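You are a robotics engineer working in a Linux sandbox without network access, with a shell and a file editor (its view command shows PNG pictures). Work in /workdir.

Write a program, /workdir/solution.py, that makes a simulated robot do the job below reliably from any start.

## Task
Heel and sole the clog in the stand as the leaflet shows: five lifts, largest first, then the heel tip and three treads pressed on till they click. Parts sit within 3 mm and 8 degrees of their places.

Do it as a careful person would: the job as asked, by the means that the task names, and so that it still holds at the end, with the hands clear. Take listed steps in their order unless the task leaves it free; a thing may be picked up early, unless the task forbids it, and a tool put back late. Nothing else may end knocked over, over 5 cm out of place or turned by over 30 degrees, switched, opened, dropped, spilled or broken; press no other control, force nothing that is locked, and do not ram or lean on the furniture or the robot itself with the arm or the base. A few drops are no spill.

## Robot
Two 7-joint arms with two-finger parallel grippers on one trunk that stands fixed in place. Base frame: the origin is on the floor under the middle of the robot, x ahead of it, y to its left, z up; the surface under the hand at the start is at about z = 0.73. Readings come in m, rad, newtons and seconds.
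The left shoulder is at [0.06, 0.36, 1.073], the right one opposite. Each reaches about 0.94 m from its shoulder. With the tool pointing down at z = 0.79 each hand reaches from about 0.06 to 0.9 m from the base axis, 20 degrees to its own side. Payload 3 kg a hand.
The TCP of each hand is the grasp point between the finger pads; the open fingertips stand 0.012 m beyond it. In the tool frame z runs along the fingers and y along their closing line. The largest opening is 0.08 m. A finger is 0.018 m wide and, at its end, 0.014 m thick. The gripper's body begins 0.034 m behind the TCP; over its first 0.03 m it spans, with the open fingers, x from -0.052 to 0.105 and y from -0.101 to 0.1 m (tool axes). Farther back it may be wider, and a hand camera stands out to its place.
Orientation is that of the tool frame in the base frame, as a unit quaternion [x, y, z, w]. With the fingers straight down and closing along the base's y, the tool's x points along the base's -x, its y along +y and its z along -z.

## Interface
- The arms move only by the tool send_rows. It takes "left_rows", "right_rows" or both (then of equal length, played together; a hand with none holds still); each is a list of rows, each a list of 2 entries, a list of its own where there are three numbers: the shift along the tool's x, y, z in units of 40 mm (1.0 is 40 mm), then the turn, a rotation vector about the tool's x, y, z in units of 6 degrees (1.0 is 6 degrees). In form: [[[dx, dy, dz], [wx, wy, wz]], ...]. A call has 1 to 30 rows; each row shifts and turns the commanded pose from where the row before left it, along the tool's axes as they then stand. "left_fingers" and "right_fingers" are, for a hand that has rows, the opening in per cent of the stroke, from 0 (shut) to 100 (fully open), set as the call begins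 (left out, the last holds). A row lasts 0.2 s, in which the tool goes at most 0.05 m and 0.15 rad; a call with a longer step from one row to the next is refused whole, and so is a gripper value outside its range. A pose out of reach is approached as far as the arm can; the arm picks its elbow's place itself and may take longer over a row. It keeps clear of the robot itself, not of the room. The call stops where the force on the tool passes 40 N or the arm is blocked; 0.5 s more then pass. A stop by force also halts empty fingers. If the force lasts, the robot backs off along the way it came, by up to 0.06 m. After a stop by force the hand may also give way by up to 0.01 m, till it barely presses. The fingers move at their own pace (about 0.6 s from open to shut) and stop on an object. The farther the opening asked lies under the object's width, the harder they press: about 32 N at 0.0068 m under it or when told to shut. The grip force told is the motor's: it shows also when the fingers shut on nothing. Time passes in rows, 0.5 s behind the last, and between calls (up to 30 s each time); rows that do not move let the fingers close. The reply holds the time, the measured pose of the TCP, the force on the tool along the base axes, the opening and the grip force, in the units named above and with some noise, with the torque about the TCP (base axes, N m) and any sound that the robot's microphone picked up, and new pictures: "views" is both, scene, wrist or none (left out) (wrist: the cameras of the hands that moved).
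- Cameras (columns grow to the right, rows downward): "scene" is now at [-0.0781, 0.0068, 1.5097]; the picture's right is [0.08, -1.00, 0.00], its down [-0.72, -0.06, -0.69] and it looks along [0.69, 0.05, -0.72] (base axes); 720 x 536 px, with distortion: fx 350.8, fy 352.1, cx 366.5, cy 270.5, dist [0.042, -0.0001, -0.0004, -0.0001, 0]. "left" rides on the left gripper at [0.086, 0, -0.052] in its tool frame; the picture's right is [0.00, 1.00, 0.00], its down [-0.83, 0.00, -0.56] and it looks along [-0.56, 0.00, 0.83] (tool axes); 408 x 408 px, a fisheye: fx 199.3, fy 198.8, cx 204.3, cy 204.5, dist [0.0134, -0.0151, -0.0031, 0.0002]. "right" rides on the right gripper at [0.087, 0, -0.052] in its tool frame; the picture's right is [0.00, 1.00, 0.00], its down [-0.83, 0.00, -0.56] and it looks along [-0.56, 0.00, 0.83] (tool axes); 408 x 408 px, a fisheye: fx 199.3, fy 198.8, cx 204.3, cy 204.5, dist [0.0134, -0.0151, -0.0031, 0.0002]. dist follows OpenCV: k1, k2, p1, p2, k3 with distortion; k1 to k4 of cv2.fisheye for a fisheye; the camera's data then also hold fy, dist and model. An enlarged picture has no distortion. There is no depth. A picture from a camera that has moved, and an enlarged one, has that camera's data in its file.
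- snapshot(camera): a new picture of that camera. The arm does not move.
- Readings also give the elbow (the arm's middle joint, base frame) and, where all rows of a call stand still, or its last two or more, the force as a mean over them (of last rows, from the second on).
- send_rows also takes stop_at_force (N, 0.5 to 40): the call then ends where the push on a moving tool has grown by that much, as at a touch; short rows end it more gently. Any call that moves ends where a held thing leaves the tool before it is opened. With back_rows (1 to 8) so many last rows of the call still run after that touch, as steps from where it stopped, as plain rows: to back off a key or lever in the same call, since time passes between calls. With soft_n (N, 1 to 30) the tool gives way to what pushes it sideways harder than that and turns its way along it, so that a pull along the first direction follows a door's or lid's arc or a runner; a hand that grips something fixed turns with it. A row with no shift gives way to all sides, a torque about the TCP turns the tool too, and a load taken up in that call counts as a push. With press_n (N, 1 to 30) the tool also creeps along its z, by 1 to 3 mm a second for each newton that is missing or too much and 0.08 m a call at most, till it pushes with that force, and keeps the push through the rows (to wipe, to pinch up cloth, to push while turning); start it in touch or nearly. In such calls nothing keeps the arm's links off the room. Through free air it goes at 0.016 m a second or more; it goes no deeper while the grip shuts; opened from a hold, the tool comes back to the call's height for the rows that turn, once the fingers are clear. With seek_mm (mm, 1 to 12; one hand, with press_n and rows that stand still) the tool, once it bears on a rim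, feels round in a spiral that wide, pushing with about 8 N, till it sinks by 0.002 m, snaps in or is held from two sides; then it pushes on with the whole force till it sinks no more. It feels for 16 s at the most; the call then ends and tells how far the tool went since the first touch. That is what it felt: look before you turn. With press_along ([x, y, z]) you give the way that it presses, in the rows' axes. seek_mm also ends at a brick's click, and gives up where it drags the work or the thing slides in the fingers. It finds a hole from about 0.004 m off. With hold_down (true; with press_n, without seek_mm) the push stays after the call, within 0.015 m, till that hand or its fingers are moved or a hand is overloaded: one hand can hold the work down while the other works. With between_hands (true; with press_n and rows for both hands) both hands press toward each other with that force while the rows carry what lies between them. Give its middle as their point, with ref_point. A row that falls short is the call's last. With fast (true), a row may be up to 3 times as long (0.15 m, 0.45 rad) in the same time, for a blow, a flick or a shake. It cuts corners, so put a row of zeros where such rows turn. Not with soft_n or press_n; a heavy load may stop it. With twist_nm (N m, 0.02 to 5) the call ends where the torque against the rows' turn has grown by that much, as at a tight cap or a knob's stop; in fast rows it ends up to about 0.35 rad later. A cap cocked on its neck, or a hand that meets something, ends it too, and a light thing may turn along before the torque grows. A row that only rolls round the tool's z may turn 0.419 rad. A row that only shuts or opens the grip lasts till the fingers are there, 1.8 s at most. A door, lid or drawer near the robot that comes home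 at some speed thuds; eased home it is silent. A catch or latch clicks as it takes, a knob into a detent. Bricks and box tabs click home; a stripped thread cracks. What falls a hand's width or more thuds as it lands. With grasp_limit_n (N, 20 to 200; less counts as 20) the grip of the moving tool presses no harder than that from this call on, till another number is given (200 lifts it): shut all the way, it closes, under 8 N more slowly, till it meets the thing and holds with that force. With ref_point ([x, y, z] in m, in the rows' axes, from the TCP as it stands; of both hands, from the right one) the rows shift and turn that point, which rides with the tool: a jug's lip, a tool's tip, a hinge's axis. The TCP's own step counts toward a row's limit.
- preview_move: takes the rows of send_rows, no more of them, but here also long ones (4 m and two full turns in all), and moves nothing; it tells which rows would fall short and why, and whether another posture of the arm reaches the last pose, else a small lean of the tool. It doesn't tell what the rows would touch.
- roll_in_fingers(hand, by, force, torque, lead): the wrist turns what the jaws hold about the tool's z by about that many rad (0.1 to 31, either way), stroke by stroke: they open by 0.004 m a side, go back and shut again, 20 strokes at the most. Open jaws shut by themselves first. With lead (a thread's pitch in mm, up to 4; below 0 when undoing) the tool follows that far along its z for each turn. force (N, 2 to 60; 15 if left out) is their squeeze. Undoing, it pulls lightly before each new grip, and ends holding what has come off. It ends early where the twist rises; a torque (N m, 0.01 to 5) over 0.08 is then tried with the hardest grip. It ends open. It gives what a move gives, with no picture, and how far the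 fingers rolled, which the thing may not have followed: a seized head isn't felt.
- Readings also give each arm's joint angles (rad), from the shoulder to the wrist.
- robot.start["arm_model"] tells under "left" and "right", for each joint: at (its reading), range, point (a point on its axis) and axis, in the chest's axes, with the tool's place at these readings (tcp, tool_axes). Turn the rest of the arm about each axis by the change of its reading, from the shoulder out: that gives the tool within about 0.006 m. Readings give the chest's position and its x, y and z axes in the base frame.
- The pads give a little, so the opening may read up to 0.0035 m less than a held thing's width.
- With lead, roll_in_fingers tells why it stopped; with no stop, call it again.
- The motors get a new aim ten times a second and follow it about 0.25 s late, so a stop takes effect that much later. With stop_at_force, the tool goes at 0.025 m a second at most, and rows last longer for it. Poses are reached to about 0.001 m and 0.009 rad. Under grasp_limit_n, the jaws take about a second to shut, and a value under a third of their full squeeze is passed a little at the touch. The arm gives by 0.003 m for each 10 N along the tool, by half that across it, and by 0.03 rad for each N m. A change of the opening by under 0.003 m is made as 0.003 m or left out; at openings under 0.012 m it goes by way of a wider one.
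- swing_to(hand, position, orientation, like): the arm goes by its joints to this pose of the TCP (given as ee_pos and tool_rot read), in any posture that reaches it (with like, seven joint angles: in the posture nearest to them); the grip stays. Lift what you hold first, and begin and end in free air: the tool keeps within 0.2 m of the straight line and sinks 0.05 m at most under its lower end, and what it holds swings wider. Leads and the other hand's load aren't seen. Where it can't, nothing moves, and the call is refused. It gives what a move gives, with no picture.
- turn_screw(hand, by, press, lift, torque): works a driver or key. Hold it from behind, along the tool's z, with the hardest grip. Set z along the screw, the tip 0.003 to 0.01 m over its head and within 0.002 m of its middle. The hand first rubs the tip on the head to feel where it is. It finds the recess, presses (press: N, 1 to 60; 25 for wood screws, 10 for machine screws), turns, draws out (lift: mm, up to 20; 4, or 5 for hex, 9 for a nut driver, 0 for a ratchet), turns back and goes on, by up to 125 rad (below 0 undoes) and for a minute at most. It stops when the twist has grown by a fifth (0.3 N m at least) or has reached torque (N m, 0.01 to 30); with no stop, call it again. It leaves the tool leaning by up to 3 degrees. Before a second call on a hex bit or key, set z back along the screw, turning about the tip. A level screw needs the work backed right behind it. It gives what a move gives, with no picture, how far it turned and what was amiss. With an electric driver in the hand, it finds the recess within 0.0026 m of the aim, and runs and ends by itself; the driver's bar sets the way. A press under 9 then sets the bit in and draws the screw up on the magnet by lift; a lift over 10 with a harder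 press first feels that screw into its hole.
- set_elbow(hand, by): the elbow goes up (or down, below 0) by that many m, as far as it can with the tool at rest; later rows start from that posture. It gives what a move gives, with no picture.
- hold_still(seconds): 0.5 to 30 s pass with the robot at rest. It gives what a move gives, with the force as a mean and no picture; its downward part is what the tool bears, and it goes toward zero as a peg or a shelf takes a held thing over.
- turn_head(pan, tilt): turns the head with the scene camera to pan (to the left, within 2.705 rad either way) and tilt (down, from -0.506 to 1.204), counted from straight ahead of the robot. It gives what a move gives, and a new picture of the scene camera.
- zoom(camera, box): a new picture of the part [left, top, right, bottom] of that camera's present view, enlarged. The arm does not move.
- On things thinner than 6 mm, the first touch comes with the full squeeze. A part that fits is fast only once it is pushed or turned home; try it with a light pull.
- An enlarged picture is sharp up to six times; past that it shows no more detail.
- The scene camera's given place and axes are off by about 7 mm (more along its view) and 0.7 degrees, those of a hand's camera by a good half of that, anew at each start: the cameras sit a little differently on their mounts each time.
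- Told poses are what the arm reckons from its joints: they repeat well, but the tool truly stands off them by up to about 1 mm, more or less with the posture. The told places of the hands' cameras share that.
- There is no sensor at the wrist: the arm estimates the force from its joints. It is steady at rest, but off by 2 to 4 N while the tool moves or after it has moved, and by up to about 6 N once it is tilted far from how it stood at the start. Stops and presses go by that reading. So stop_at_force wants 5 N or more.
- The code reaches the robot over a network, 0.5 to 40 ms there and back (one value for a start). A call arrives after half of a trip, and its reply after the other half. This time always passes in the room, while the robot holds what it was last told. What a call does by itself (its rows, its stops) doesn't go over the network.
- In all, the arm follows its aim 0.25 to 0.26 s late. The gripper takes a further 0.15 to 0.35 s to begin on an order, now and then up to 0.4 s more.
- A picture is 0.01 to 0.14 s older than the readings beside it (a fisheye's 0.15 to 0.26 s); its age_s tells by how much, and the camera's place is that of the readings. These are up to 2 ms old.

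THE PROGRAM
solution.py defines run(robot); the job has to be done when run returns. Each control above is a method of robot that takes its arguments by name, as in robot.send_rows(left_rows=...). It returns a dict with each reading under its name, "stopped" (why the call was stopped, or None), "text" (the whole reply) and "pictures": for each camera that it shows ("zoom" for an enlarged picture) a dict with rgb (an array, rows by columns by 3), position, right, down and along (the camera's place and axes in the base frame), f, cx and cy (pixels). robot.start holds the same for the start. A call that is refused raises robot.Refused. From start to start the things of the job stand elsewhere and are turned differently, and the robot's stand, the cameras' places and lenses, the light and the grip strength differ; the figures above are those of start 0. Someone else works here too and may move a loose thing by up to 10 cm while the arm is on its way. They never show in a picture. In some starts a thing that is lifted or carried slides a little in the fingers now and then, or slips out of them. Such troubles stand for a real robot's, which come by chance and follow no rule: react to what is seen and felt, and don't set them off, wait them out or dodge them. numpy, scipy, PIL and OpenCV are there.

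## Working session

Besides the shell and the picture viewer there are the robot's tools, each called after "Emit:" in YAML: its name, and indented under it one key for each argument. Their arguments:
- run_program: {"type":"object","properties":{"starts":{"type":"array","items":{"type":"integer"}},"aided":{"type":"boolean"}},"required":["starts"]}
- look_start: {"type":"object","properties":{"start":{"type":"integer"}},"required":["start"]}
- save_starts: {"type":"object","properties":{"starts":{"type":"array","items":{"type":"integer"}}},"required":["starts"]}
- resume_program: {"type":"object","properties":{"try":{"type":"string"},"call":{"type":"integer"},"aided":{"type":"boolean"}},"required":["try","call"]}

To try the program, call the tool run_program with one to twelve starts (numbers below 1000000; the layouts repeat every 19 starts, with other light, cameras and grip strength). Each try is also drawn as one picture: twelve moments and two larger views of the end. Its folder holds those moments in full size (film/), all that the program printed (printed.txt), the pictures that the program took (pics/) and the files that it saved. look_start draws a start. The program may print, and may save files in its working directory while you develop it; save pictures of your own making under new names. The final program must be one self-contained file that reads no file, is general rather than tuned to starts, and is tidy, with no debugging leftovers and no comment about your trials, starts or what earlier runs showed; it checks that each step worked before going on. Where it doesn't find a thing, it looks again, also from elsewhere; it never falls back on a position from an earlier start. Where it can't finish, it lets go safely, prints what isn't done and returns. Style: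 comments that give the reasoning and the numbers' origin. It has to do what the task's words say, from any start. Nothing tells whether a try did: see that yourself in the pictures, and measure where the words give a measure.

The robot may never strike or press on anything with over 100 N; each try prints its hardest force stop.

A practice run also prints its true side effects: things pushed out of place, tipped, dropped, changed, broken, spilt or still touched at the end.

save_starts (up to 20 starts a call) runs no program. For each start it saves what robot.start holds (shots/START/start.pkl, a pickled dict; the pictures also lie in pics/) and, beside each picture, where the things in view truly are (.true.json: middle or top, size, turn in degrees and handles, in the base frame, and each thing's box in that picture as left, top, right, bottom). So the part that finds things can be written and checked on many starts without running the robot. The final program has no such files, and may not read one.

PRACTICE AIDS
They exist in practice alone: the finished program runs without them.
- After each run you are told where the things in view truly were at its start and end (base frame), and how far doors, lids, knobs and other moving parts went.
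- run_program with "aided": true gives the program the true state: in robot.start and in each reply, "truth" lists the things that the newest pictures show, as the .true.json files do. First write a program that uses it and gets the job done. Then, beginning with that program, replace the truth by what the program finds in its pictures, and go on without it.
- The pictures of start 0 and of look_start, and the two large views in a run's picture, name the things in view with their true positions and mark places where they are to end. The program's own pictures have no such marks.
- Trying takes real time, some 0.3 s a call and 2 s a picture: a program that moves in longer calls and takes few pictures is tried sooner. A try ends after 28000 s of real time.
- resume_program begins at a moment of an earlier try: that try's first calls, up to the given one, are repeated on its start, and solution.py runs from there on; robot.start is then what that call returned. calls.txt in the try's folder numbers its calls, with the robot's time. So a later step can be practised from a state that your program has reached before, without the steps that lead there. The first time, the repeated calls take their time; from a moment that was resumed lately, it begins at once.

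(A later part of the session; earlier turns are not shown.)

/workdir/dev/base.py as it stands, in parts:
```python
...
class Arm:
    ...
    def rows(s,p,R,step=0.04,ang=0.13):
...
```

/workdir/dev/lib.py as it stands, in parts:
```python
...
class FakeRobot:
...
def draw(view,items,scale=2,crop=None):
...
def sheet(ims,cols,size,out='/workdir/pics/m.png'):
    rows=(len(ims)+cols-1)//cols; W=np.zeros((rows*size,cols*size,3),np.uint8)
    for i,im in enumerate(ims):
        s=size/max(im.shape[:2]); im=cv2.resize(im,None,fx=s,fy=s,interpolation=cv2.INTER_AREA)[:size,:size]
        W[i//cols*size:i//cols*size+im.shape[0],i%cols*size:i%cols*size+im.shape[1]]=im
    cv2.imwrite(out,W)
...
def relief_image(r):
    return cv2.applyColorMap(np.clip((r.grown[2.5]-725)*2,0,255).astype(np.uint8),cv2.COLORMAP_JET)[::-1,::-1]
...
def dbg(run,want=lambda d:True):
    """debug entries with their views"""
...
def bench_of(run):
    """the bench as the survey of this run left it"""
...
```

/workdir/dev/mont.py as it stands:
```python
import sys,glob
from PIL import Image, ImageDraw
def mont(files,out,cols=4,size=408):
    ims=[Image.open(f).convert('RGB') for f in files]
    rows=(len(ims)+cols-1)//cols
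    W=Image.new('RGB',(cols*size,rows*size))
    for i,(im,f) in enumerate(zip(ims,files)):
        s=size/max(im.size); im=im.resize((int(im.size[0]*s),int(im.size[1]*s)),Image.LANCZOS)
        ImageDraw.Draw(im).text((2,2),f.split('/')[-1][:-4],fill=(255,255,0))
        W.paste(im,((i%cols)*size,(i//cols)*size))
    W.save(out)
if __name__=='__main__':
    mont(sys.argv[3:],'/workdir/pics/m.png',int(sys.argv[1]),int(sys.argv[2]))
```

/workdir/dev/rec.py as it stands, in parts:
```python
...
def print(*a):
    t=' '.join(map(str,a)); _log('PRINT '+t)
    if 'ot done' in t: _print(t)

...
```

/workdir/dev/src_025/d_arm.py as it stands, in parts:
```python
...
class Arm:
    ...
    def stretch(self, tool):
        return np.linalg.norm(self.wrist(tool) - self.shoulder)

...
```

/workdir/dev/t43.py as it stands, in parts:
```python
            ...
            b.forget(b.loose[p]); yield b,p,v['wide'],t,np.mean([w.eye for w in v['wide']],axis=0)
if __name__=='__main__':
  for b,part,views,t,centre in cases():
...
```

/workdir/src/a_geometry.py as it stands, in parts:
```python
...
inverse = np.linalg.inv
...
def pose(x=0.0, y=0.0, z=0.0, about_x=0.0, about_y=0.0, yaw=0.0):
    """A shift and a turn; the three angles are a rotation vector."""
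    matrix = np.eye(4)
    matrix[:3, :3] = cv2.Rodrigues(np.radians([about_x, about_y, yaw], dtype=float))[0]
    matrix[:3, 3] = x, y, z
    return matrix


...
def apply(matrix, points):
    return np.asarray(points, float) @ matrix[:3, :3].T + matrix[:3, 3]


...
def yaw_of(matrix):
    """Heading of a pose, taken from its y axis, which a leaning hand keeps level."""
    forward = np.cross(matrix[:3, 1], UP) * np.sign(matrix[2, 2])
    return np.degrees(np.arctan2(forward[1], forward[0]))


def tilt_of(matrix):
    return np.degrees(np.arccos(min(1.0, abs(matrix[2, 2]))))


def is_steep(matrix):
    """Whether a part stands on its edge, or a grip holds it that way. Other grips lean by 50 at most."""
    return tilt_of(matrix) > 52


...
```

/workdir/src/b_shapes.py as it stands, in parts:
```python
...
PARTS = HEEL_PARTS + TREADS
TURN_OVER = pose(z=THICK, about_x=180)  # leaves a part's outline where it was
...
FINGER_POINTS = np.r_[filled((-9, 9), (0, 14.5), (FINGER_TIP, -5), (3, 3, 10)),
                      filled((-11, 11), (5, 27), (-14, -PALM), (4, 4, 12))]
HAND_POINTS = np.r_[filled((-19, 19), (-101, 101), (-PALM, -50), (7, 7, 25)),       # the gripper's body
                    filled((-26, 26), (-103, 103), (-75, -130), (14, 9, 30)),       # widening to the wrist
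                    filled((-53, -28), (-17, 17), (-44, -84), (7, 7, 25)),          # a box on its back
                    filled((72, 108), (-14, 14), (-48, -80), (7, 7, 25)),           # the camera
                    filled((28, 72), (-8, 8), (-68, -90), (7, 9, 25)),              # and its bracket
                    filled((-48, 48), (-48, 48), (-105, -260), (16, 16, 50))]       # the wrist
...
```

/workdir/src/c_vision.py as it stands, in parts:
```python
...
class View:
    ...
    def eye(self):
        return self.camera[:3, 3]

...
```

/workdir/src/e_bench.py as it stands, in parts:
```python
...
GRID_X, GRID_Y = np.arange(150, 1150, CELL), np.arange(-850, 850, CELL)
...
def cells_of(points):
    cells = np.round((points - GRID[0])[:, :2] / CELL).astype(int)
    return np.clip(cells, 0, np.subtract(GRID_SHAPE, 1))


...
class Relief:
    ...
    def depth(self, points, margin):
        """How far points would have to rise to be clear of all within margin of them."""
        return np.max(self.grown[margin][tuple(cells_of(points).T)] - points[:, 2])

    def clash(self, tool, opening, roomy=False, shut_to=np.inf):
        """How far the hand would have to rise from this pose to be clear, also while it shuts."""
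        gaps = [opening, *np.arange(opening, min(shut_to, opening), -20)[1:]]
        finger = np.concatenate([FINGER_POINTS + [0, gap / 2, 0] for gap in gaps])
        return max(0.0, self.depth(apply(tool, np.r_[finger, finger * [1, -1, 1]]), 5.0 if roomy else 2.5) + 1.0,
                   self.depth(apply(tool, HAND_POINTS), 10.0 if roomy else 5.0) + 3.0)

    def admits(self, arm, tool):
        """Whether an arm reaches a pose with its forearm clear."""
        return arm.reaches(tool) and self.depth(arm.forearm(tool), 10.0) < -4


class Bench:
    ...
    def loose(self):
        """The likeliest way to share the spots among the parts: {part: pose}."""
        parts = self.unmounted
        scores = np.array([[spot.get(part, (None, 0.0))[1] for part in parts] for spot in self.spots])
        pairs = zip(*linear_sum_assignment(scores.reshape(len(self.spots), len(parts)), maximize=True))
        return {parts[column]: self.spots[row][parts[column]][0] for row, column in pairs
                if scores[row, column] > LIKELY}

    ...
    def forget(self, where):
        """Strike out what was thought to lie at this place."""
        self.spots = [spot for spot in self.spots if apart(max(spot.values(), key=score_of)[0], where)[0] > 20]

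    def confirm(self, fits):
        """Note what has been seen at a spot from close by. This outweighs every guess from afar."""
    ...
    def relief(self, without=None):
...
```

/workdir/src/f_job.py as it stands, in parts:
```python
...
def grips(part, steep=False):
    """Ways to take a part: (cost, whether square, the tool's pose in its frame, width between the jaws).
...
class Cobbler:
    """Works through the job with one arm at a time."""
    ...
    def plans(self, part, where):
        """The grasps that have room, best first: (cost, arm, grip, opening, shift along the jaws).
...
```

```bash
cd /workdir; sed -n 268,300p src/e_bench.py; cat dev/ed.py; cat dev/lib.py; cat dev/rec.py; ls runs | tail -20
```

```text
        if views[0].enlarged and max(map(score_of, fits.values())) < SURE:
            fits = {part: max(fits[part], self.match_propped(part, views[0], near), key=score_of) for part in fits}
        return fits

    def likely_places(self, parts, views, frames, reach, turns):
        """Where one of the parts may lie within reach of one of the frames, best first."""
        blockers, leaflet, hits = self.blockers(), self.leaflet(), []
        for frame in frames:
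            for view in self.best_views(views, frame[:3, 3], 2):
                found = search([view], parts, frame, reach, turns, 2.0, blockers)
                hits += [(score * contrast(part, where, [view], blockers), where)
                         for score, part, where in found[:len(parts) + 3]
                         if score > 0.35 and not leaflet[tuple(cells_of(where[None, :3, 3])[0])]]
        return [where for _, where in sorted(hits, key=lambda hit: -hit[0])]

    def find_parts(self, views, centre, radius):
        """Search the ground within radius of centre, and note the spots where a part may lie."""
        views = [view.brightened() for view in views]
        frames = [pose(*place[:2], self.ground(place[None])[0]) for place in
                  plane_grid(self.mat, np.arange(-330, 271, 60), np.arange(-540, 541, 60))]
        # Parts that hang over the mat's edge slope by 7 to 23 degrees.
        frames += [self.mat @ pose(*place, *14 * along) for place, along in zip(MAT.rim[::7], MAT.tangents[::7])]
        frames = [frame for frame in frames if np.linalg.norm(frame[:2, 3] - centre[:2]) < radius]
        places = []
        for where in self.likely_places(self.unmounted, views, frames, 30, spins(0, 360, 15)):
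            if len(places) < len(self.unmounted) + 5 and all(apart(where, other)[0] > 25 for other in places):
                places.append(where)
        for where in places:
            if best := self.best_views(views, where[:3, 3], 3):
                self.forget(where)
                self.spots.append(self.identify(best, where, 12))

    def find_fallen(self, part, views, centre, radius):
V='/workdir/src/c_vision.py'; J='/workdir/src/f_job.py'; A='/workdir/src/d_arm.py'; B='/workdir/src/e_bench.py'; S='/workdir/src/b_shapes.py'; G='/workdir/src/a_geometry.py'
def sub(f,a,b):
    s=open(f).read(); assert s.count(a)==1,(f,a,s.count(a))
    open(f,'w').write(s.replace(a,b))
def between(f,a,b,new):
    s=open(f).read(); assert s.count(a)==1,(f,a,s.count(a)); i=s.index(a); j=s.index(b,i+1) if b else len(s)
    open(f,'w').write(s[:i]+new+s[j:])
import glob, pickle, json, time, sys
import numpy as np, cv2
np.set_printoptions(precision=2, suppress=True, linewidth=170)
exec(compile(''.join(open(f).read() for f in sorted(glob.glob(__import__('os').environ.get('SRC','/workdir/src')+'/*.py'))), 'src', 'exec'))
def DBG(*a): pass
def load(run):
    f=open(f'/workdir/runs/{run}/rec.pkl','rb'); out=[]
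    while True:
        try: n,kw,rep=pickle.load(f)
        except EOFError: break
        for p in (rep.get('pictures') or {}).values(): p['rgb']=cv2.imdecode(p['rgb'],1)
        out.append((n,kw,rep))
    return out
class FakeRobot:
    def __init__(s,start): s.start=start
def replay(run):
    """returns arms, list of (index, view), truth"""
    calls=load(run); r=FakeRobot(calls[0][2]); arms={s:Arm(r,s) for s in('left','right')}; views=[]
    for i,(n,kw,rep) in enumerate(calls):
        if 'left_ee_pos' in rep:
            for a in arms.values(): a.reading=rep
        for k,p in (rep.get('pictures') or {}).items():
            cam=kw.get('camera',k)
            v=View(p,arms.get(cam)); v.i=i; v.kind=k; v.cam=cam; views.append(v)
    return arms,views,calls
NAMES={'largest heel lift':'largest lift','large heel lift':'large lift','medium heel lift':'medium lift','small heel lift':'small lift','smallest heel lift':'smallest lift','black heel tip':'heel tip'}
def truth(start): return json.load(open('/workdir/dev/truth.json'))[str(start%19)]
def true_clog(T):
    for k,dx,dy in (('unfinished wooden clog',0,0),('iron shoe stand',0,0),('teal work mat',55,0),('finished wooden clog',127,-225)):
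        if k in T: t=T[k]; c=t['centre']; return pose(1000*c[0]-dx,1000*c[1]-dy,736,yaw=t['yaw'])
def true_part(T,p):
    t=T[p.name]; c=1000*np.array(t['centre']); return pose(c[0],c[1],c[2]-5,yaw=t['yaw'])@pose(*-p.middle)
def draw(view,items,scale=2,crop=None):
    im=np.ascontiguousarray(view.lens['rgb'][:,:,::-1]); im=cv2.resize(im,None,fx=scale,fy=scale,interpolation=cv2.INTER_CUBIC)
    for it in items:
        if len(it)==3:
            shape,where,col=it
            pts,_=shape.contour(apply(inverse(where),view.eye),view.scale(where[:3,3])>3); pts=apply(where,pts)
        else: pts,col=it
        ok=view.sees(pts,())
        for u,v in (view.project(pts[ok])+0.5)*scale-0.5: cv2.circle(im,(int(round(u*16)),int(round(v*16))),12,col,-1,cv2.LINE_AA,4)
    return im
def sheet(ims,cols,size,out='/workdir/pics/m.png'):
    rows=(len(ims)+cols-1)//cols; W=np.zeros((rows*size,cols*size,3),np.uint8)
    for i,im in enumerate(ims):
        s=size/max(im.shape[:2]); im=cv2.resize(im,None,fx=s,fy=s,interpolation=cv2.INTER_AREA)[:size,:size]
        W[i//cols*size:i//cols*size+im.shape[0],i%cols*size:i%cols*size+im.shape[1]]=im
    cv2.imwrite(out,W)
def calibrated(s):
    arms,views,calls=replay(f'010_start{s}'); T=truth(s); c=true_clog(T); clogs={}
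    for side,a in arms.items():
        vs=[v for v in views[3:] if v.cam==side]; wide=[v for v in vs if v.kind!='zoom']
        find_pads(a,wide)
        clogs[side],ag=calibrate(a,wide,c,())
    return arms,views[3:],clogs,T
def surveyed(s,parts=True):
    arms,views,calls=replay(f'010_start{s}'); T=truth(s)
    b=Bench(); b.mat=find_mat(views[0])[0]
    wide={k:[v for v in views[3:] if v.kind!='zoom' and v.cam==k] for k in arms}
    for k,a in arms.items(): find_pads(a,wide[k])
    b.find_clog(arms['left'],wide['left']); calibrate(arms['right'],wide['right'],b.clog,())
    allv=wide['left']+wide['right']
    b.mat,ag=fit(MAT,at_height(find_mat(allv[0])[0],b.clog[2,3]),allv,(20,20,.05,.02,.02,5),b.blockers(),(25,12,6,3,2))
    b.find_sample([wide['left'][0],wide['right'][0]],allv)
    for v in allv: b.note_bare(v)
    if parts: b.find_parts(allv,b.mat[:3,3],1000)
    else: b.spots=[{p:(b.rest(p,true_part(T,p)),.8)} for p in PARTS]
    return arms,allv,b,T
def relief_image(r):
    return cv2.applyColorMap(np.clip((r.grown[2.5]-725)*2,0,255).astype(np.uint8),cv2.COLORMAP_JET)[::-1,::-1]
def recal(run,start,upto=29):
    arms,views,calls=replay(run); T=truth(start); c=true_clog(T)
    for side in ('left','right','left'):
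        a=arms[side]; vs=[v for v in views[3:] if v.cam==side and v.i<upto and v.kind!='zoom']
        if np.allclose(a.mount,a.told_mount): find_pads(a,vs)
        c,ag=calibrate(a,vs,c,())
    return arms,{v.i:v for v in views},calls,c
def wire(solid,where,n=25):
    h=ConvexHull(solid.corners); out=[]
    for i,(s,nb) in enumerate(zip(h.simplices,h.neighbors)):
        for k in range(3):
            if nb[k]>i and h.equations[i,:3]@h.equations[nb[k],:3]<0.98:
                a,b=[h.points[s[j]] for j in range(3) if j!=k]; out.append(np.linspace(a,b,int(np.linalg.norm(a-b)/1.5)+2))
    return apply(where,np.concatenate(out))
class _A: pass
BYNAME={p.name:p for p in PARTS}
def dbg(run,want=lambda d:True):
    """debug entries with their views"""
    f=open(f'/workdir/runs/{run}/dbg.pkl','rb'); ds=[]
    while True:
        try: ds.append(pickle.load(f))
        except EOFError: break
    ds=[d for d in ds if want(d)]; need={d['n'] for d in ds}
    f=open(f'/workdir/runs/{run}/rec.pkl','rb'); i=0; pics={}
    while True:
        try: n,kw,rep=pickle.load(f)
        except EOFError: break
        if i in need:
            p=list(rep['pictures'].values())[0]; p['rgb']=cv2.imdecode(p['rgb'],1); pics[i]=(p,rep.get('truth'))
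        i+=1
    for d in ds:
        p,t=pics[d['n']]; a=_A(); a.mount=d['mount']; a.told_mount=np.eye(4); a.tool=d['tool']; a.opening=d['opening']; a.side=d['side']
        v=View(p,a); v.tool=d['tool']; v.blockers=hand_blockers(v.tool,v.opening); d['view']=v; d['run']=run; d['part']=BYNAME.get(d['name'])
        d['truth']={NAMES.get(x['name'],x['name']):x for x in t or []}
    return ds
def bench_of(run):
    """the bench as the survey of this run left it"""
    import os
    f=open(f'/workdir/runs/{run}/rec.pkl','rb'); calls=[]
    while sum(n=='snapshot' for n,_,_ in calls)<10:
        n,kw,rep=pickle.load(f)
        for p in (rep.get('pictures') or {}).values(): p['rgb']=cv2.imdecode(p['rgb'],1)
        calls.append((n,kw,rep))
    r=FakeRobot(calls[0][2]); arms={s:Arm(r,s) for s in('left','right')}; wide={'left':[],'right':[]}; b=Bench()
    for n,kw,rep in calls:
        if 'left_ee_pos' in rep:
            for a in arms.values(): a.reading=rep
        if n=='turn_head': b.mat=find_mat(View(rep['pictures']['scene']))[0]
        if n=='snapshot': wide[kw['camera']].append(View(rep['pictures'][kw['camera']],arms[kw['camera']]))
    cache=f'/tmp/bench_{run}.pkl'
    if os.path.exists(cache):
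        d,m=pickle.load(open(cache,'rb')); b.__dict__.update(d); b.spots=[{BYNAME[k]:v for k,v in s.items()} for s in b.spots]
        for k in arms: arms[k].mount=m[k]
    else:
        for k,a in arms.items(): find_pads(a,wide[k])
        b.find_clog(arms['left'],wide['left'])
        for k in('right','left'): b.clog,_=calibrate(arms[k],wide[k],b.clog,())
        b.chart(wide['left'][:1]+wide['right'][:1],wide['left']+wide['right'])
        pickle.dump((dict(b.__dict__,spots=[{k.name:v for k,v in s.items()} for s in b.spots]),{k:a.mount for k,a in arms.items()}),open(cache,'wb'))
    return b,arms,wide['left']+wide['right'],calls[0][2]
def drops(s):
    ds=dbg(f'019_start{s}',lambda d:d['tag'] in('wide','mid','close'))
    for name,g in itertools.groupby(ds,key=lambda d:d['name']):
        g=list(g); T=[d['truth'][name] for d in g if name in d['truth']][-1]
        yield BYNAME[name],T,{t:[d['view'] for d in g if d['tag']==t] for t in('wide','mid','close')}
SAMPLES={int(k):pose(*(1000*np.array(T['finished wooden clog']['centre'][:2])),736,yaw=T['finished wooden clog']['yaw']) for k,T in json.load(open('/workdir/dev/truth.json')).items() if 'finished wooden clog' in T}
def inspections(runs):
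    for f in sorted(sum((glob.glob(f'/workdir/runs/{r}/dbg.pkl') for r in runs),[])):
        run=f.split('/')[-2]; s=int(run.split('start')[1]); T=truth(s); c=true_clog(T)
        for d in dbg(run,lambda d:d['tag']=='inspect'):
            b=Bench(); b.clog=c; b.mat=pose(*(c[:3,3]+[55,0,0])); v=d['view']
            b.mounted=[] if run.startswith('019') else PARTS[:PARTS.index(d['part'])]
            near=pose(*d['where'][:3,3]); true=None; b.sample=SAMPLES[s%19] if s%19 in SAMPLES else None
            for p in b.unmounted:
                if p.name in d['truth'] and np.linalg.norm(1000*np.array(d['truth'][p.name]['centre'])-near[:3,3])<14: true=p
            yield run,d,b,near,true
def views_of(run,a,b,arms,name='snapshot'):
    """the views of calls a..b, with the last truth seen"""
    f=open(f'/workdir/runs/{run}/rec.pkl','rb'); out=[]; T={}
    for i in range(b+1):
        try: n,kw,rep=pickle.load(f)
        except EOFError: break
        if 'left_ee_pos' in rep:
            for x in arms.values(): x.reading=rep
        if i>=a:
            for t in rep.get('truth') or []: T[NAMES.get(t['name'],t['name'])]=t
            if n==name:
                p=list(rep['pictures'].values())[0]; p['rgb']=cv2.imdecode(p['rgb'],1); v=View(p,arms[kw['camera']]); v.i=i; out.append(v)
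    return out,T


# ---- development wrapper: records every call --------------------------------------------------
import pickle as _pickle, cv2 as _cv2
class _Rec:
    def __init__(s, robot):
        s._r = robot; s.Refused = robot.Refused; s._f = open('rec.pkl', 'wb'); s.start = robot.start; s.n = 0
        s._put('start', {}, robot.start)
    def _put(s, name, kw, rep):
        rep = dict(rep)
        if rep.get('pictures'):
            rep['pictures'] = {k: dict(p, rgb=_cv2.imencode('.png', p['rgb'], [_cv2.IMWRITE_PNG_COMPRESSION, 1])[1]) for k, p in rep['pictures'].items()}
        _pickle.dump((name, kw, rep), s._f); s._f.flush()
    def __getattr__(s, name):
        def call(**kw):
            rep = s.last = getattr(s._r, name)(**kw); s._put(name, kw, rep); s.n += 1
            if rep.get('stopped') or rep.get('heard'): _log('   [%d] %s: stopped=%s heard=%s' % (s.n, name, (rep.get('stopped') or '')[:110], rep.get('heard')))
            return rep
        return call
_run = run
def run(robot):
    global REC
    REC = _Rec(robot)
    _run(REC)

def DBG(tag,name,info,where=None,view=None,shape=None):
    np.set_printoptions(precision=2,suppress=True,linewidth=200)
    _log('[%d] %s %s %s'%(REC.n,tag,name,str(info).replace('array','').replace('np.float64','')))
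    if view is not None:
        with open('dbg.pkl','ab') as f: _pickle.dump(dict(n=REC.n,tag=tag,name=name,where=where,camera=view.camera,tool=view.tool,opening=view.opening,side=view.arm.side,mount=view.arm.mount),f)
        im=np.ascontiguousarray(view.lens['rgb'][:,:,::-1]); pts=apply(where,shape.contour(apply(inverse(where),view.eye),view.scale(where[:3,3])>3)[0])
        for u,v in view.project(pts[view.sees(pts,())]): cv2.circle(im,(int(round(u*16)),int(round(v*16))),14,(255,0,255),-1,cv2.LINE_AA,4)
        cv2.imwrite('d%03d_%s.jpg'%(REC.n,tag),im)

def SQ(part,grip,arm):
    w=arm.tool@inverse(grip); v=arm.look_at(apply(w,part.solid.corners),7)
    DBG('shut',part.name,arm.opening,v.tool@inverse(grip),v,part)

def _log(t):
    with open('log.txt','a') as f: f.write(t+'\n')
_print=print
def print(*a):
    t=' '.join(map(str,a)); _log('PRINT '+t)
    if 'ot done' in t: _print(t)

_insp=Cobbler.inspect
def _i(k,near):
    f=_insp(k,near)
    for t in (REC.last.get('truth') or []):
        if t['name'].replace(' heel lift',' lift').replace('black ','')==k.wanted.name:
            _log('      truth %s rel %s tilt %s'%(np.round(1000*np.array(t['centre'])),apply(inverse(k.bench.clog),1000*np.array(t['centre'])).round(),t.get('tilt')))
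    return f
Cobbler.inspect=_i
023_start26
023_start29
023_start32
023_start7
024_start20
025_start39
025_start40
025_start41
025_start42
025_start43
025_start44
025_start46
025_start47
025_start48
025_start53
026_start26
027_start57
027_start59
027_start61
027_start65
```

```bash
cd /workdir; export OMP_NUM_THREADS=1; grep -n "" runs/027_start59/log.txt | sed -n '/\[391\]/,$p' | cut -c1-210 | head -150
```

```text
146:[391] LOST  [638. -74. 890.]
147:[392] locate toe plate 
148:[404] inspect toe plate {}
149:      truth [638. -76. 793.] rel [-46.  14.  57.] tilt 142
150:[408] inspect toe plate {'toe plate': (0.28), 'ball tread': (0.35), 'front tread': (0.31)}
151:      truth [638. -76. 793.] rel [-46.  14.  57.] tilt 142
152:[410] unwound  (-1.56, ([ 0.71, -0.02, -0.53,  2.54, -0.02,  0.62, -2.42]))
153:[413] inspect toe plate {'front tread': (0.31)}
154:      truth [638. -76. 793.] rel [-46.  14.  57.] tilt 142
155:[415] inspect toe plate {'toe plate': (0.45), 'ball tread': (0.42), 'front tread': (0.34)}
156:      truth [638. -76. 793.] rel [-46.  14.  57.] tilt 142
157:[417] inspect toe plate {'toe plate': (0.72), 'ball tread': (0.47), 'front tread': (0.53)}
158:      truth [638. -76. 793.] rel [-46.  14.  57.] tilt 142
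159:[422] plan toe plate ('left', 'cost', 123, 'yaw', 75, 'tilt', 40, 72, -16, ([ -1.9, -12.8,  -9. ]))
160:[424] last toe plate (([-0., -0.,  0.,  0., -0.,  0.]), 0.0)
161:PRINT toe plate: it has moved; trying again
162:[426] locate toe plate 
163:[438] inspect toe plate {'toe plate': (0.57), 'ball tread': (0.38), 'front tread': (0.52)}
164:      truth [638. -76. 793.] rel [-46.  14.  57.] tilt 142
165:[440] inspect toe plate {'toe plate': (0.29), 'ball tread': (0.29), 'front tread': (0.42)}
166:      truth [638. -76. 793.] rel [-46.  14.  57.] tilt 142
167:[442] inspect toe plate {'toe plate': (0.36), 'ball tread': (0.52), 'front tread': (0.45)}
168:      truth [638. -76. 793.] rel [-46.  14.  57.] tilt 142
169:[444] inspect toe plate {'toe plate': (0.78), 'ball tread': (0.47), 'front tread': (0.54)}
170:      truth [638. -76. 793.] rel [-46.  14.  57.] tilt 142
171:[448] plan toe plate ('left', 'cost', 151, 'yaw', -70, 'tilt', 40, 73, -16, ([-2.4, 12.6, 18.5]))
172:[450] last toe plate (([ 0., -0., -0.,  0.,  0.,  0.]), 0.0)
173:PRINT toe plate: it has moved; trying again
174:[452] locate toe plate 
175:[464] inspect toe plate {'toe plate': (0.78), 'ball tread': (0.37), 'front tread': (0.5)}
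176:      truth [638. -76. 793.] rel [-46.  14.  57.] tilt 142
177:[467] plan toe plate ('right', 'cost', 98, 'yaw', -20, 'tilt', 40, 52, 0, ([-9.7, -0.2, 19.3]))
178:[469] last toe plate (([ 0.,  0.,  0., -0., -0., -0.]), 0.0)
179:PRINT toe plate: it has moved; trying again
180:[471] locate toe plate 
181:[482] inspect toe plate {'toe plate': (0.77), 'ball tread': (0.44), 'front tread': (0.53)}
182:      truth [638. -76. 793.] rel [-46.  14.  57.] tilt 142
183:[486] plan toe plate ('left', 'cost', 174, 'yaw', -75, 'tilt', 40, 72, -16, ([-2.1, 13. , 19.3]))
184:[488] last toe plate (([-0., -0.,  0.,  0.,  0., -0.]), 0.0)
185:PRINT toe plate: it has moved; trying again
186:[490] locate toe plate 
187:[502] inspect toe plate {'toe plate': (0.74), 'ball tread': (0.51), 'front tread': (0.54)}
188:      truth [638. -76. 793.] rel [-46.  14.  57.] tilt 142
189:[505] plan toe plate ('right', 'cost', 122, 'yaw', -20, 'tilt', 50, 52, 0, ([-9.9, -0.8, 17.1]))
190:[507] last toe plate (([-0., -0.,  0.,  0.,  0.,  0.]), 0.0)
191:PRINT toe plate: it has moved; trying again
192:[509] locate toe plate 
193:[520] inspect toe plate {'toe plate': (0.73), 'ball tread': (0.42), 'front tread': (0.56)}
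194:      truth [638. -76. 793.] rel [-46.  14.  57.] tilt 142
195:[524] plan toe plate ('left', 'cost', 201, 'yaw', -75, 'tilt', 40, 72, -16, ([-2.3, 13.2, 19.7]))
196:[526] last toe plate (([ 0., -0.,  0.,  0.,  0., -0.]), 0.0)
197:PRINT toe plate: it has moved; trying again
198:[528] locate toe plate 
199:[535] unwound  (-1.55, ([ 0.9 , -0.02, -0.4 ,  2.54, -0.02,  0.63, -1.06]))
200:[542] inspect toe plate {'toe plate': (0.77), 'ball tread': (0.49), 'front tread': (0.55)}
201:      truth [638. -76. 793.] rel [-46.  14.  57.] tilt 142
202:[546] plan toe plate ('left', 'cost', 225, 'yaw', -70, 'tilt', 40, 73, -16, ([-2.2, 12.4, 18.2]))
203:[548] last toe plate (([ 0., -0., -0.,  0.,  0., -0.]), 0.0)
204:PRINT toe plate: it has moved; trying again
205:[550] locate toe plate 
206:[557] unwound  (-1.56, ([ 0.87, -0.02, -0.38,  2.54, -0.01,  0.62, -1.07]))
207:[564] inspect toe plate {'toe plate': (0.78), 'ball tread': (0.44), 'front tread': (0.55)}
208:      truth [638. -76. 793.] rel [-46.  14.  57.] tilt 142
209:PRINT toe plate: there is no room for the hand round it; trying again
210:[565] locate toe plate 
211:[576] inspect toe plate {'toe plate': (0.51), 'ball tread': (0.35), 'front tread': (0.55)}
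212:      truth [638. -76. 793.] rel [-46.  14.  57.] tilt 142
213:[579] inspect toe plate {'front tread': (0.27)}
214:      truth [638. -76. 793.] rel [-46.  14.  57.] tilt 142
215:[581] inspect toe plate {}
216:      truth [638. -76. 793.] rel [-46.  14.  57.] tilt 142
217:[583] inspect toe plate {'toe plate': (0.76), 'ball tread': (0.5), 'front tread': (0.45)}
218:      truth [638. -76. 793.] rel [-46.  14.  57.] tilt 142
219:[587] plan toe plate ('right', 'cost', 149, 'yaw', -20, 'tilt', 40, 52, 0, ([-9.7, -0.1, 19.4]))
220:[589] last toe plate (([ 0., -0., -0., -0., -0., -0.]), 0.0)
221:PRINT toe plate: it has moved; trying again
222:[591] locate toe plate 
223:[602] inspect toe plate {'toe plate': (0.72), 'ball tread': (0.51), 'front tread': (0.55)}
224:      truth [638. -76. 793.] rel [-46.  14.  57.] tilt 142
225:[606] plan toe plate ('left', 'cost', 250, 'yaw', 75, 'tilt', 40, 72, -16, ([ -2.1, -13.1,  -9.5]))
226:[608] last toe plate (([ 0.,  0.,  0., -0.,  0.,  0.]), 0.0)
227:PRINT toe plate: it has moved; trying again
228:[610] locate toe plate 
229:[617] unwound  (-1.56, ([ 0.89, -0.02, -0.4 ,  2.54, -0.02,  0.62, -1.06]))
230:[624] inspect toe plate {'toe plate': (0.75), 'ball tread': (0.42), 'front tread': (0.42)}
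231:      truth [638. -76. 793.] rel [-46.  14.  57.] tilt 142
232:PRINT toe plate: there is no room for the hand round it; trying again
233:[625] locate toe plate 
234:[636] inspect toe plate {'toe plate': (0.64), 'ball tread': (0.36), 'front tread': (0.55)}
235:      truth [638. -76. 793.] rel [-46.  14.  57.] tilt 142
236:[639] plan toe plate ('right', 'cost', 123, 'yaw', -15, 'tilt', 50, 73, 8, ([-10.2,  -0.1,  18.2]))
237:[641] last toe plate (([-0.8 , -0.15, -0.01, -0.03, -0.09, -2.74]), 0.53)
238:[647] grip toe plate (([-4.39,  3.01,  1.19, -1.9 ,  1.62, 12.  ]), (0.67), 46.8)
239:[647] setdown toe plate (([450.  , -90.  , 731.14]), 90, (11.127786322413044))
240:PRINT toe plate GIVEN UP it could not be put on
241:[652] locate ball tread 
242:[654] inspect ball tread {'toe plate': (0.35), 'ball tread': (0.93), 'front tread': (0.5)}
243:      truth [ 645. -499.  739.] rel [377.  20.   2.] tilt 8
244:[657] plan ball tread ('right', 'cost', 3, 'yaw', 90, 'tilt', 0, 41, 0, ([ 0.1, -0.1, 15.5]))
245:[659] last ball tread (([-0.25, -0.6 ,  0.2 ,  0.12, -0.48, -0.1 ]), 0.96)
246:[665] grip ball tread (([ 0.39,  0.37,  0.29,  0.76, -0.96,  0.27]), (0.87), 27.7)
247:PRINT ball tread: TEST DROP; trying again
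248:[668] LOST  [ 565. -127.  890.]
249:[669] locate ball tread 
250:[680] inspect ball tread {'toe plate': (0.54), 'ball tread': (0.95), 'front tread': (0.64)}
251:      truth [ 525. -102.  735.] rel [-20. -99.  -1.] tilt 180
252:[683] plan ball tread ('right', 'cost', 52, 'yaw', 160, 'tilt', 0, 68, 0, ([-3.4,  3.7, -4.6]))
253:[685] last ball tread (([-0.2 , -0.22,  0.11,  0.12,  0.31, -0.05]), 0.98)
254:[691] grip ball tread (([ 0.82, -1.55,  0.72,  0.42,  0.34, -0.43]), (0.94), 55.1)
255:[696] grip ball tread (([-0.01,  0.06,  0.17, -0.21,  0.25,  0.03]), (0.98), 55.1)
256:[698] last ball tread (([-1.2 , -0.28, -2.09,  0.75, -2.57,  1.01]), 0.84)
257:[707] grip ball tread (([ 0.  ,  0.47,  0.45, -1.6 ,  1.14, -0.89]), (0.68), 28.1)
258:[710] grip ball tread (([-0.04, -0.01,  0.07, -0.35,  0.07,  0.08]), (0.93), 28.1)
259:[711] posts ball tread (([-2.32,  1.15, -0.05, -0.03,  0.02,  0.17]), 0.8)
260:[713] grip ball tread (([ 0.09,  0.45,  0.27,  0.42, -0.22,  0.17]), (0.91), 29.2)
261:[716] touch ball tread (([ 0.6 ,  0.65, -1.11,  0.06,  0.22, -0.06]), (5.0), False)
262:   [717] send_rows: stopped= heard=snap
263:[717] down ball tread (([ 0.69,  0.49,  0.29, -0.28,  0.1 , -0.06]), True, [-4.4, 7.4, 19.5])
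264:[721] seat ball tread (([ 0.57,  0.14, -0.18,  0.05, -0.49,  0.15]), 0.92)
265:[721] locate front tread 
266:[725] inspect front tread {'toe plate': (0.47), 'front tread': (0.99)}
267:      truth [ 472. -415.  735.] rel [ 294. -155.   -2.] tilt 0
268:[728] unwound  (-1.56, ([ 0.58, -0.02, -0.63,  2.54, -0.02,  0.62, -2.64]))
269:[730] plan front tread ('right', 'cost', 2, 'yaw', 0, 'tilt', 0, 68, 0, ([ 0.,  0., 15.]))
270:[732] last front tread (([-0.87, -0.16,  0.09, -0.31, -0.24,  0.07]), 0.92)
271:[738] grip front tread (([ 0.8 ,  0.65,  0.25,  0.33, -0.43, -0.61]), (0.85), 53.3)
272:PRINT front tread: TEST DROP; trying again
273:[741] LOST  [ 609. -113.  891.]
274:[742] locate front tread 
275:[754] inspect front tread {}
276:      truth [605. -75. 792.] rel [-45. -20.  56.] tilt 34
277:[756] inspect front tread {}
278:      truth [605. -75. 792.] rel [-45. -20.  56.] tilt 34
279:[758] inspect front tread {'toe plate': (0.62), 'front tread': (0.85)}
280:      truth [605. -75. 792.] rel [-45. -20.  56.] tilt 34
281:[763] plan front tread ('left', 'cost', 83, 'yaw', 180, 'tilt', 30, 67, 0, ([ 6.3,  0.5, 19.1]))
282:[765] last front tread (([ 0.76,  0.53, -0.14,  0.49,  0.28, -0.03]), 0.89)
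283:PRINT front tread: the fingers shut on nothing; trying again
284:[770] locate front tread 
285:[782] inspect front tread {'toe plate': (0.55), 'front tread': (0.33)}
286:      truth [580. -74. 763.] rel [-46. -45.  27.] tilt 61
287:[784] inspect front tread {'toe plate': (0.3), 'front tread': (0.32)}
288:      truth [580. -74. 763.] rel [-46. -45.  27.] tilt 61
289:[786] inspect front tread {'toe plate': (0.53), 'front tread': (0.4)}
290:      truth [580. -74. 763.] rel [-46. -45.  27.] tilt 61
291:[788] inspect front tread {'toe plate': (0.47), 'front tread': (0.5)}
292:      truth [580. -74. 763.] rel [-46. -45.  27.] tilt 61
293:[790] inspect front tread {'toe plate': (0.5), 'front tread': (0.52)}
294:      truth [580. -74. 763.] rel [-46. -45.  27.] tilt 61
295:[799] inspect front tread {'toe plate': (0.53), 'front tread': (0.83)}
```

```bash
cd /workdir; export OMP_NUM_THREADS=1; sed -n '295,400p' runs/027_start59/log.txt | cut -c1-200 | grep -v truth | head -70; python3 dev/why.py 027_start61 590 2>&1 | cut -c1-220 | head -40; cp pics/m.png pics/w1.png;  python3 dev/why.py 027_start65 484 2>&1 | cut -c1-220 | head -30; cp pics/m.png pics/w2.png; python3 dev/mont.py 2 600 pics/w1.png pics/w2.png
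```

```text
[799] inspect front tread {'toe plate': (0.53), 'front tread': (0.83)}
PRINT front tread: there is no room for the hand round it; trying again
[800] locate front tread 
[818] inspect front tread {'toe plate': (0.53), 'front tread': (0.82)}
PRINT front tread: there is no room for the hand round it; trying again
[819] locate front tread 
[837] inspect front tread {'toe plate': (0.52), 'front tread': (0.82)}
PRINT front tread: there is no room for the hand round it; trying again
[838] locate front tread 
[856] inspect front tread {'toe plate': (0.52), 'front tread': (0.82)}
PRINT front tread: there is no room for the hand round it; trying again
[857] locate front tread 
[875] inspect front tread {'toe plate': (0.53), 'front tread': (0.85)}
PRINT front tread: there is no room for the hand round it; trying again
[876] locate front tread 
[894] inspect front tread {'toe plate': (0.53), 'front tread': (0.83)}
PRINT front tread: there is no room for the hand round it; trying again
[895] locate front tread 
[913] inspect front tread {'toe plate': (0.37), 'front tread': (0.25)}
[922] inspect front tread {}
[932] inspect front tread {'toe plate': (0.25), 'front tread': (0.26)}
[934] inspect front tread {'front tread': (0.26)}
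[936] inspect front tread {'toe plate': (0.34), 'front tread': (0.31)}
[940] inspect front tread {'front tread': (0.31)}
[942] inspect front tread {'toe plate': (0.47), 'front tread': (0.42)}
[952] inspect front tread {'toe plate': (0.52), 'front tread': (0.83)}
PRINT front tread: there is no room for the hand round it; trying again
[953] locate front tread 
[971] inspect front tread {'toe plate': (0.53), 'front tread': (0.84)}
PRINT front tread: there is no room for the hand round it; trying again
[972] locate front tread 
[990] inspect front tread {'toe plate': (0.53), 'front tread': (0.82)}
PRINT front tread: there is no room for the hand round it; trying again
[991] locate front tread 
[1009] inspect front tread {'toe plate': (0.53), 'front tread': (0.84)}
PRINT front tread: there is no room for the hand round it; trying again
[1010] locate front tread 
[1028] inspect front tread {'toe plate': (0.42), 'front tread': (0.37)}
[1036] inspect front tread {}
[1045] inspect front tread {'toe plate': (0.31)}
[1047] inspect front tread {'toe plate': (0.33), 'front tread': (0.34)}
[1049] inspect front tread {'toe plate': (0.55), 'front tread': (0.54)}
[1051] inspect front tread {'front tread': (0.33)}
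[1053] inspect front tread {'toe plate': (0.6), 'front tread': (0.55)}
[1063] inspect front tread {'toe plate': (0.54), 'front tread': (0.84)}
PRINT front tread: there is no room for the hand round it; trying again
[1064] locate front tread 
[1082] inspect front tread {'toe plate': (0.42), 'front tread': (0.36)}
[1090] inspect front tread {'toe plate': (0.29), 'front tread': (0.26)}
[1099] inspect front tread {'toe plate': (0.28)}
[1101] inspect front tread {'toe plate': (0.33), 'front tread': (0.35)}
[1103] inspect front tread {'toe plate': (0.56), 'front tread': (0.5)}
[1105] inspect front tread {'toe plate': (0.46), 'front tread': (0.28)}
[1115] inspect front tread {'toe plate': (0.52), 'front tread': (0.83)}
PRINT front tread: there is no room for the hand round it; trying again
PRINT front tread GIVEN UP it could not be put on
PRINT Not done: toe plate, front tread
590 [651. -98. 746.] 66
   yaw -24 lean -29 [(751, -121, 304), (702, -87, 305)] clash 360.1 382.1 worst [  48.  -34. -260.]
   yaw -24 lean -39 [(714, -121, 262), (672, -87, 188)] clash 333.5 355.5 worst [  48.   21. -260.]
   yaw -24 lean -49 [(678, -121, 196), (643, -87, 153)] clash 269.4 291.3 worst [  48.   48. -221.]
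484 [628. -73. 750.] -98
   yaw -8 lean -18 [(721, -106, 284), (748, -100, 325)] clash 364.8 385.2 worst [  48.  -48. -260.]
   yaw 172 lean 18 [(721, 74, 284), (748, 80, 325)] clash 364.8 385.2 worst [ -48.   48. -260.]
   yaw -8 lean -27 [(690, -106, 250), (711, -100, 301)] clash 355.1 375.5 worst [  48.  -48. -260.]
   yaw -8 lean -36 [(660, -106, 208), (673, -100, 252)] clash 290.1 310.8 worst [  -7.  -48. -260.]
   yaw -8 lean -45 [(633, -106, 172), (636, -100, 212)] clash 288.6 266.2 worst [  34.  -48. -260.]
```

```bash
cd /workdir; export OMP_NUM_THREADS=1; cat > dev/why2.py <<'E'
import sys; sys.path.insert(0,'/workdir/dev')
from lib import *
def case(run,n):
    b,arms,wide,start=bench_of(run)
    d=[d for d in dbg(run,lambda d:d['n']==n) if d['tag']=='inspect'][0]; part=d['part']; b.mounted=PARTS[:PARTS.index(part)]; where=d['where']
    for p,w in b.loose.items():
        if p is part: b.confirm({p:(w,1.)}); b.forget(w)
    for s in list(b.spots):
        p=max(s,key=lambda p:s[p][1])
        if p in b.mounted: b.confirm({p:(s[p][0],1.)}); b.forget(s[p][0])
    b.confirm({part:(where,1.)})
    k=Cobbler(FakeRobot(start)); k.bench=b
    return k,part,where,d
if __name__=='__main__':
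  ims=[]
  for arg in sys.argv[1:]:
    run,n=arg.split(':'); k,part,where,d=case(run,int(n)); b=k.bench; relief=b.relief(without=part)
    rel=inverse(b.clog)@where
    print(arg,part.name,'rel',rel[:3,3].round(),'yaw',round(yaw_of(rel)),'z',rel[:3,2].round(2))
    t=time.time()
    for c,arm,g,o,a in itertools.islice(k.plans(part,where),3): print('  plan',round(c),arm.side,'yaw',round(yaw_of(g)),'tilt',round(tilt_of(g)),g[:3,3].round(1),round(o),a,'stretch',round(arm.stretch(where@g)))
    print('  t',round(time.time()-t,1))
    side=TURN_OVER if where[2,2]<0 else np.eye(4); rows=[]
    for cost,square,grip,width in grips(part,is_steep(where)):
      for aside in (0,-8,8,-16,16):
        tool=where@side@grip@pose(y=aside); o=width+7+2*abs(aside)
        if tool[2,2]>-0.5 or o>80: continue
        fg=FINGER_POINTS+[0,o/2,0]; fg=np.r_[fg,fg*[1,-1,1]]
        hd=relief.grown[5.0][tuple(cells_of(apply(tool,HAND_POINTS)).T)]-apply(tool,HAND_POINTS)[:,2]
        rows.append((relief.clash(tool,o,False,width),round(yaw_of(inverse(b.clog)@tool)),round(np.degrees(np.arcsin(tool[2,0]))),aside,round(relief.depth(apply(tool,fg),2.5)+1,1),round(hd.max()+3,1),HAND_POINTS[hd.argmax()].round(),[relief.admits(a,tool) for a in k.arms]))
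    for r in sorted(rows,key=lambda r:r[0])[:6]: print('   ',round(r[0],1),*r[1:])
    im=relief_image(b.relief()); c=cells_of(where[None,:3,3])[0]; r,cc=len(GRID_X)-1-c[0],len(GRID_Y)-1-c[1]
    ims+=[cv2.resize(np.ascontiguousarray(im)[max(0,r-70):r+70,max(0,cc-70):cc+70],None,fx=3,fy=3,interpolation=cv2.INTER_NEAREST),draw(d['view'],[(part,where,(255,0,255))],1)]
  sheet(ims,4 if len(ims)>2 else 2,400)
E
python3 dev/why2.py 027_start61:590 027_start65:484 027_start59:799 027_start59:417 2>&1 | cut -c1-200
```

```text
027_start61:590 ball tread rel [78. 76. 10.] yaw 156 z [ 0.03  0.01 -1.  ]
  t 3.6
    8.7 -109 29 16 2.0 8.7 [-26. -31. -75.] [np.False_, np.True_]
    9.4 -109 19 16 0.5 9.4 [ 84.   8. -48.] [np.False_, np.True_]
    9.6 -109 19 16 3.2 9.6 [ 84.  14. -48.] [np.False_, np.True_]
    12.7 -104 19 16 2.4 12.7 [ 72. -14. -48.] [np.True_, np.True_]
    12.8 -104 19 8 2.4 12.8 [ 72.  -3. -48.] [np.False_, np.True_]
    16.1 61 -9 -16 0.0 16.1 [ 19.  38. -50.] [np.True_, np.True_]
027_start65:484 ball tread rel [153.  54.  14.] yaw -8 z [-0.36  0.06 -0.93]
  t 3.4
    6.2 66 5 0 6.2 -4.6 [ 72. -14. -48.] [np.True_, np.True_]
    6.2 83 10 -8 6.2 4.0 [-19. -45. -34.] [np.True_, np.True_]
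    6.2 83 10 0 6.2 4.4 [-19. -52. -34.] [np.True_, np.True_]
    6.2 72 6 0 6.2 -3.0 [ 72. -14. -48.] [np.True_, np.True_]
    6.2 77 8 -8 6.2 -3.0 [ 72.  -3. -48.] [np.True_, np.True_]
    6.2 77 8 0 6.2 -2.9 [ 72.  -8. -48.] [np.True_, np.True_]
027_start59:799 front tread rel [-46. -41.  24.] yaw -20 z [-0.15 -0.86  0.48]
  t 3.7
    18.8 87 0 8 15.3 18.8 [ 19. -52. -34.] [np.True_, np.True_]
    19.0 87 0 0 2.7 19.0 [ 19. -45. -34.] [np.True_, np.True_]
    19.7 87 0 -8 6.3 19.7 [ 72. -14. -48.] [np.True_, np.True_]
    19.7 -93 0 -16 19.7 19.0 [-19. -45. -34.] [np.True_, np.True_]
    19.7 87 0 16 19.7 19.0 [ 19.  45. -34.] [np.True_, np.True_]
    19.9 -98 -1 -8 3.4 19.9 [-19.  52. -34.] [np.True_, np.True_]
027_start59:417 toe plate rel [-47.  11.  59.] yaw -127 z [ 0.59  0.14 -0.8 ]
  plan 126 left yaw 70 tilt 40 [ -2.6 -13.1  -9.2] 73 -16 stretch 606
  plan 131 left yaw 70 tilt 50 [ -2.9 -14.1  -8.5] 73 -16 stretch 628
  t 4.6
    1.8 174 15 -16 -1.8 1.8 [-53. -17. -44.] [np.True_, np.False_]
    2.2 174 5 -16 -2.6 2.2 [ 19.  -3. -34.] [np.True_, np.False_]
    3.3 170 16 -16 -2.4 3.3 [-53. -10. -44.] [np.True_, np.False_]
    3.6 170 6 -16 -1.5 3.6 [ 19.  -3. -34.] [np.True_, np.False_]
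    4.4 174 15 -16 -4.3 4.4 [-53. -17. -44.] [np.True_, np.False_]
    4.8 174 5 -16 -3.4 4.8 [ 19.  -3. -34.] [np.True_, np.False_]
```

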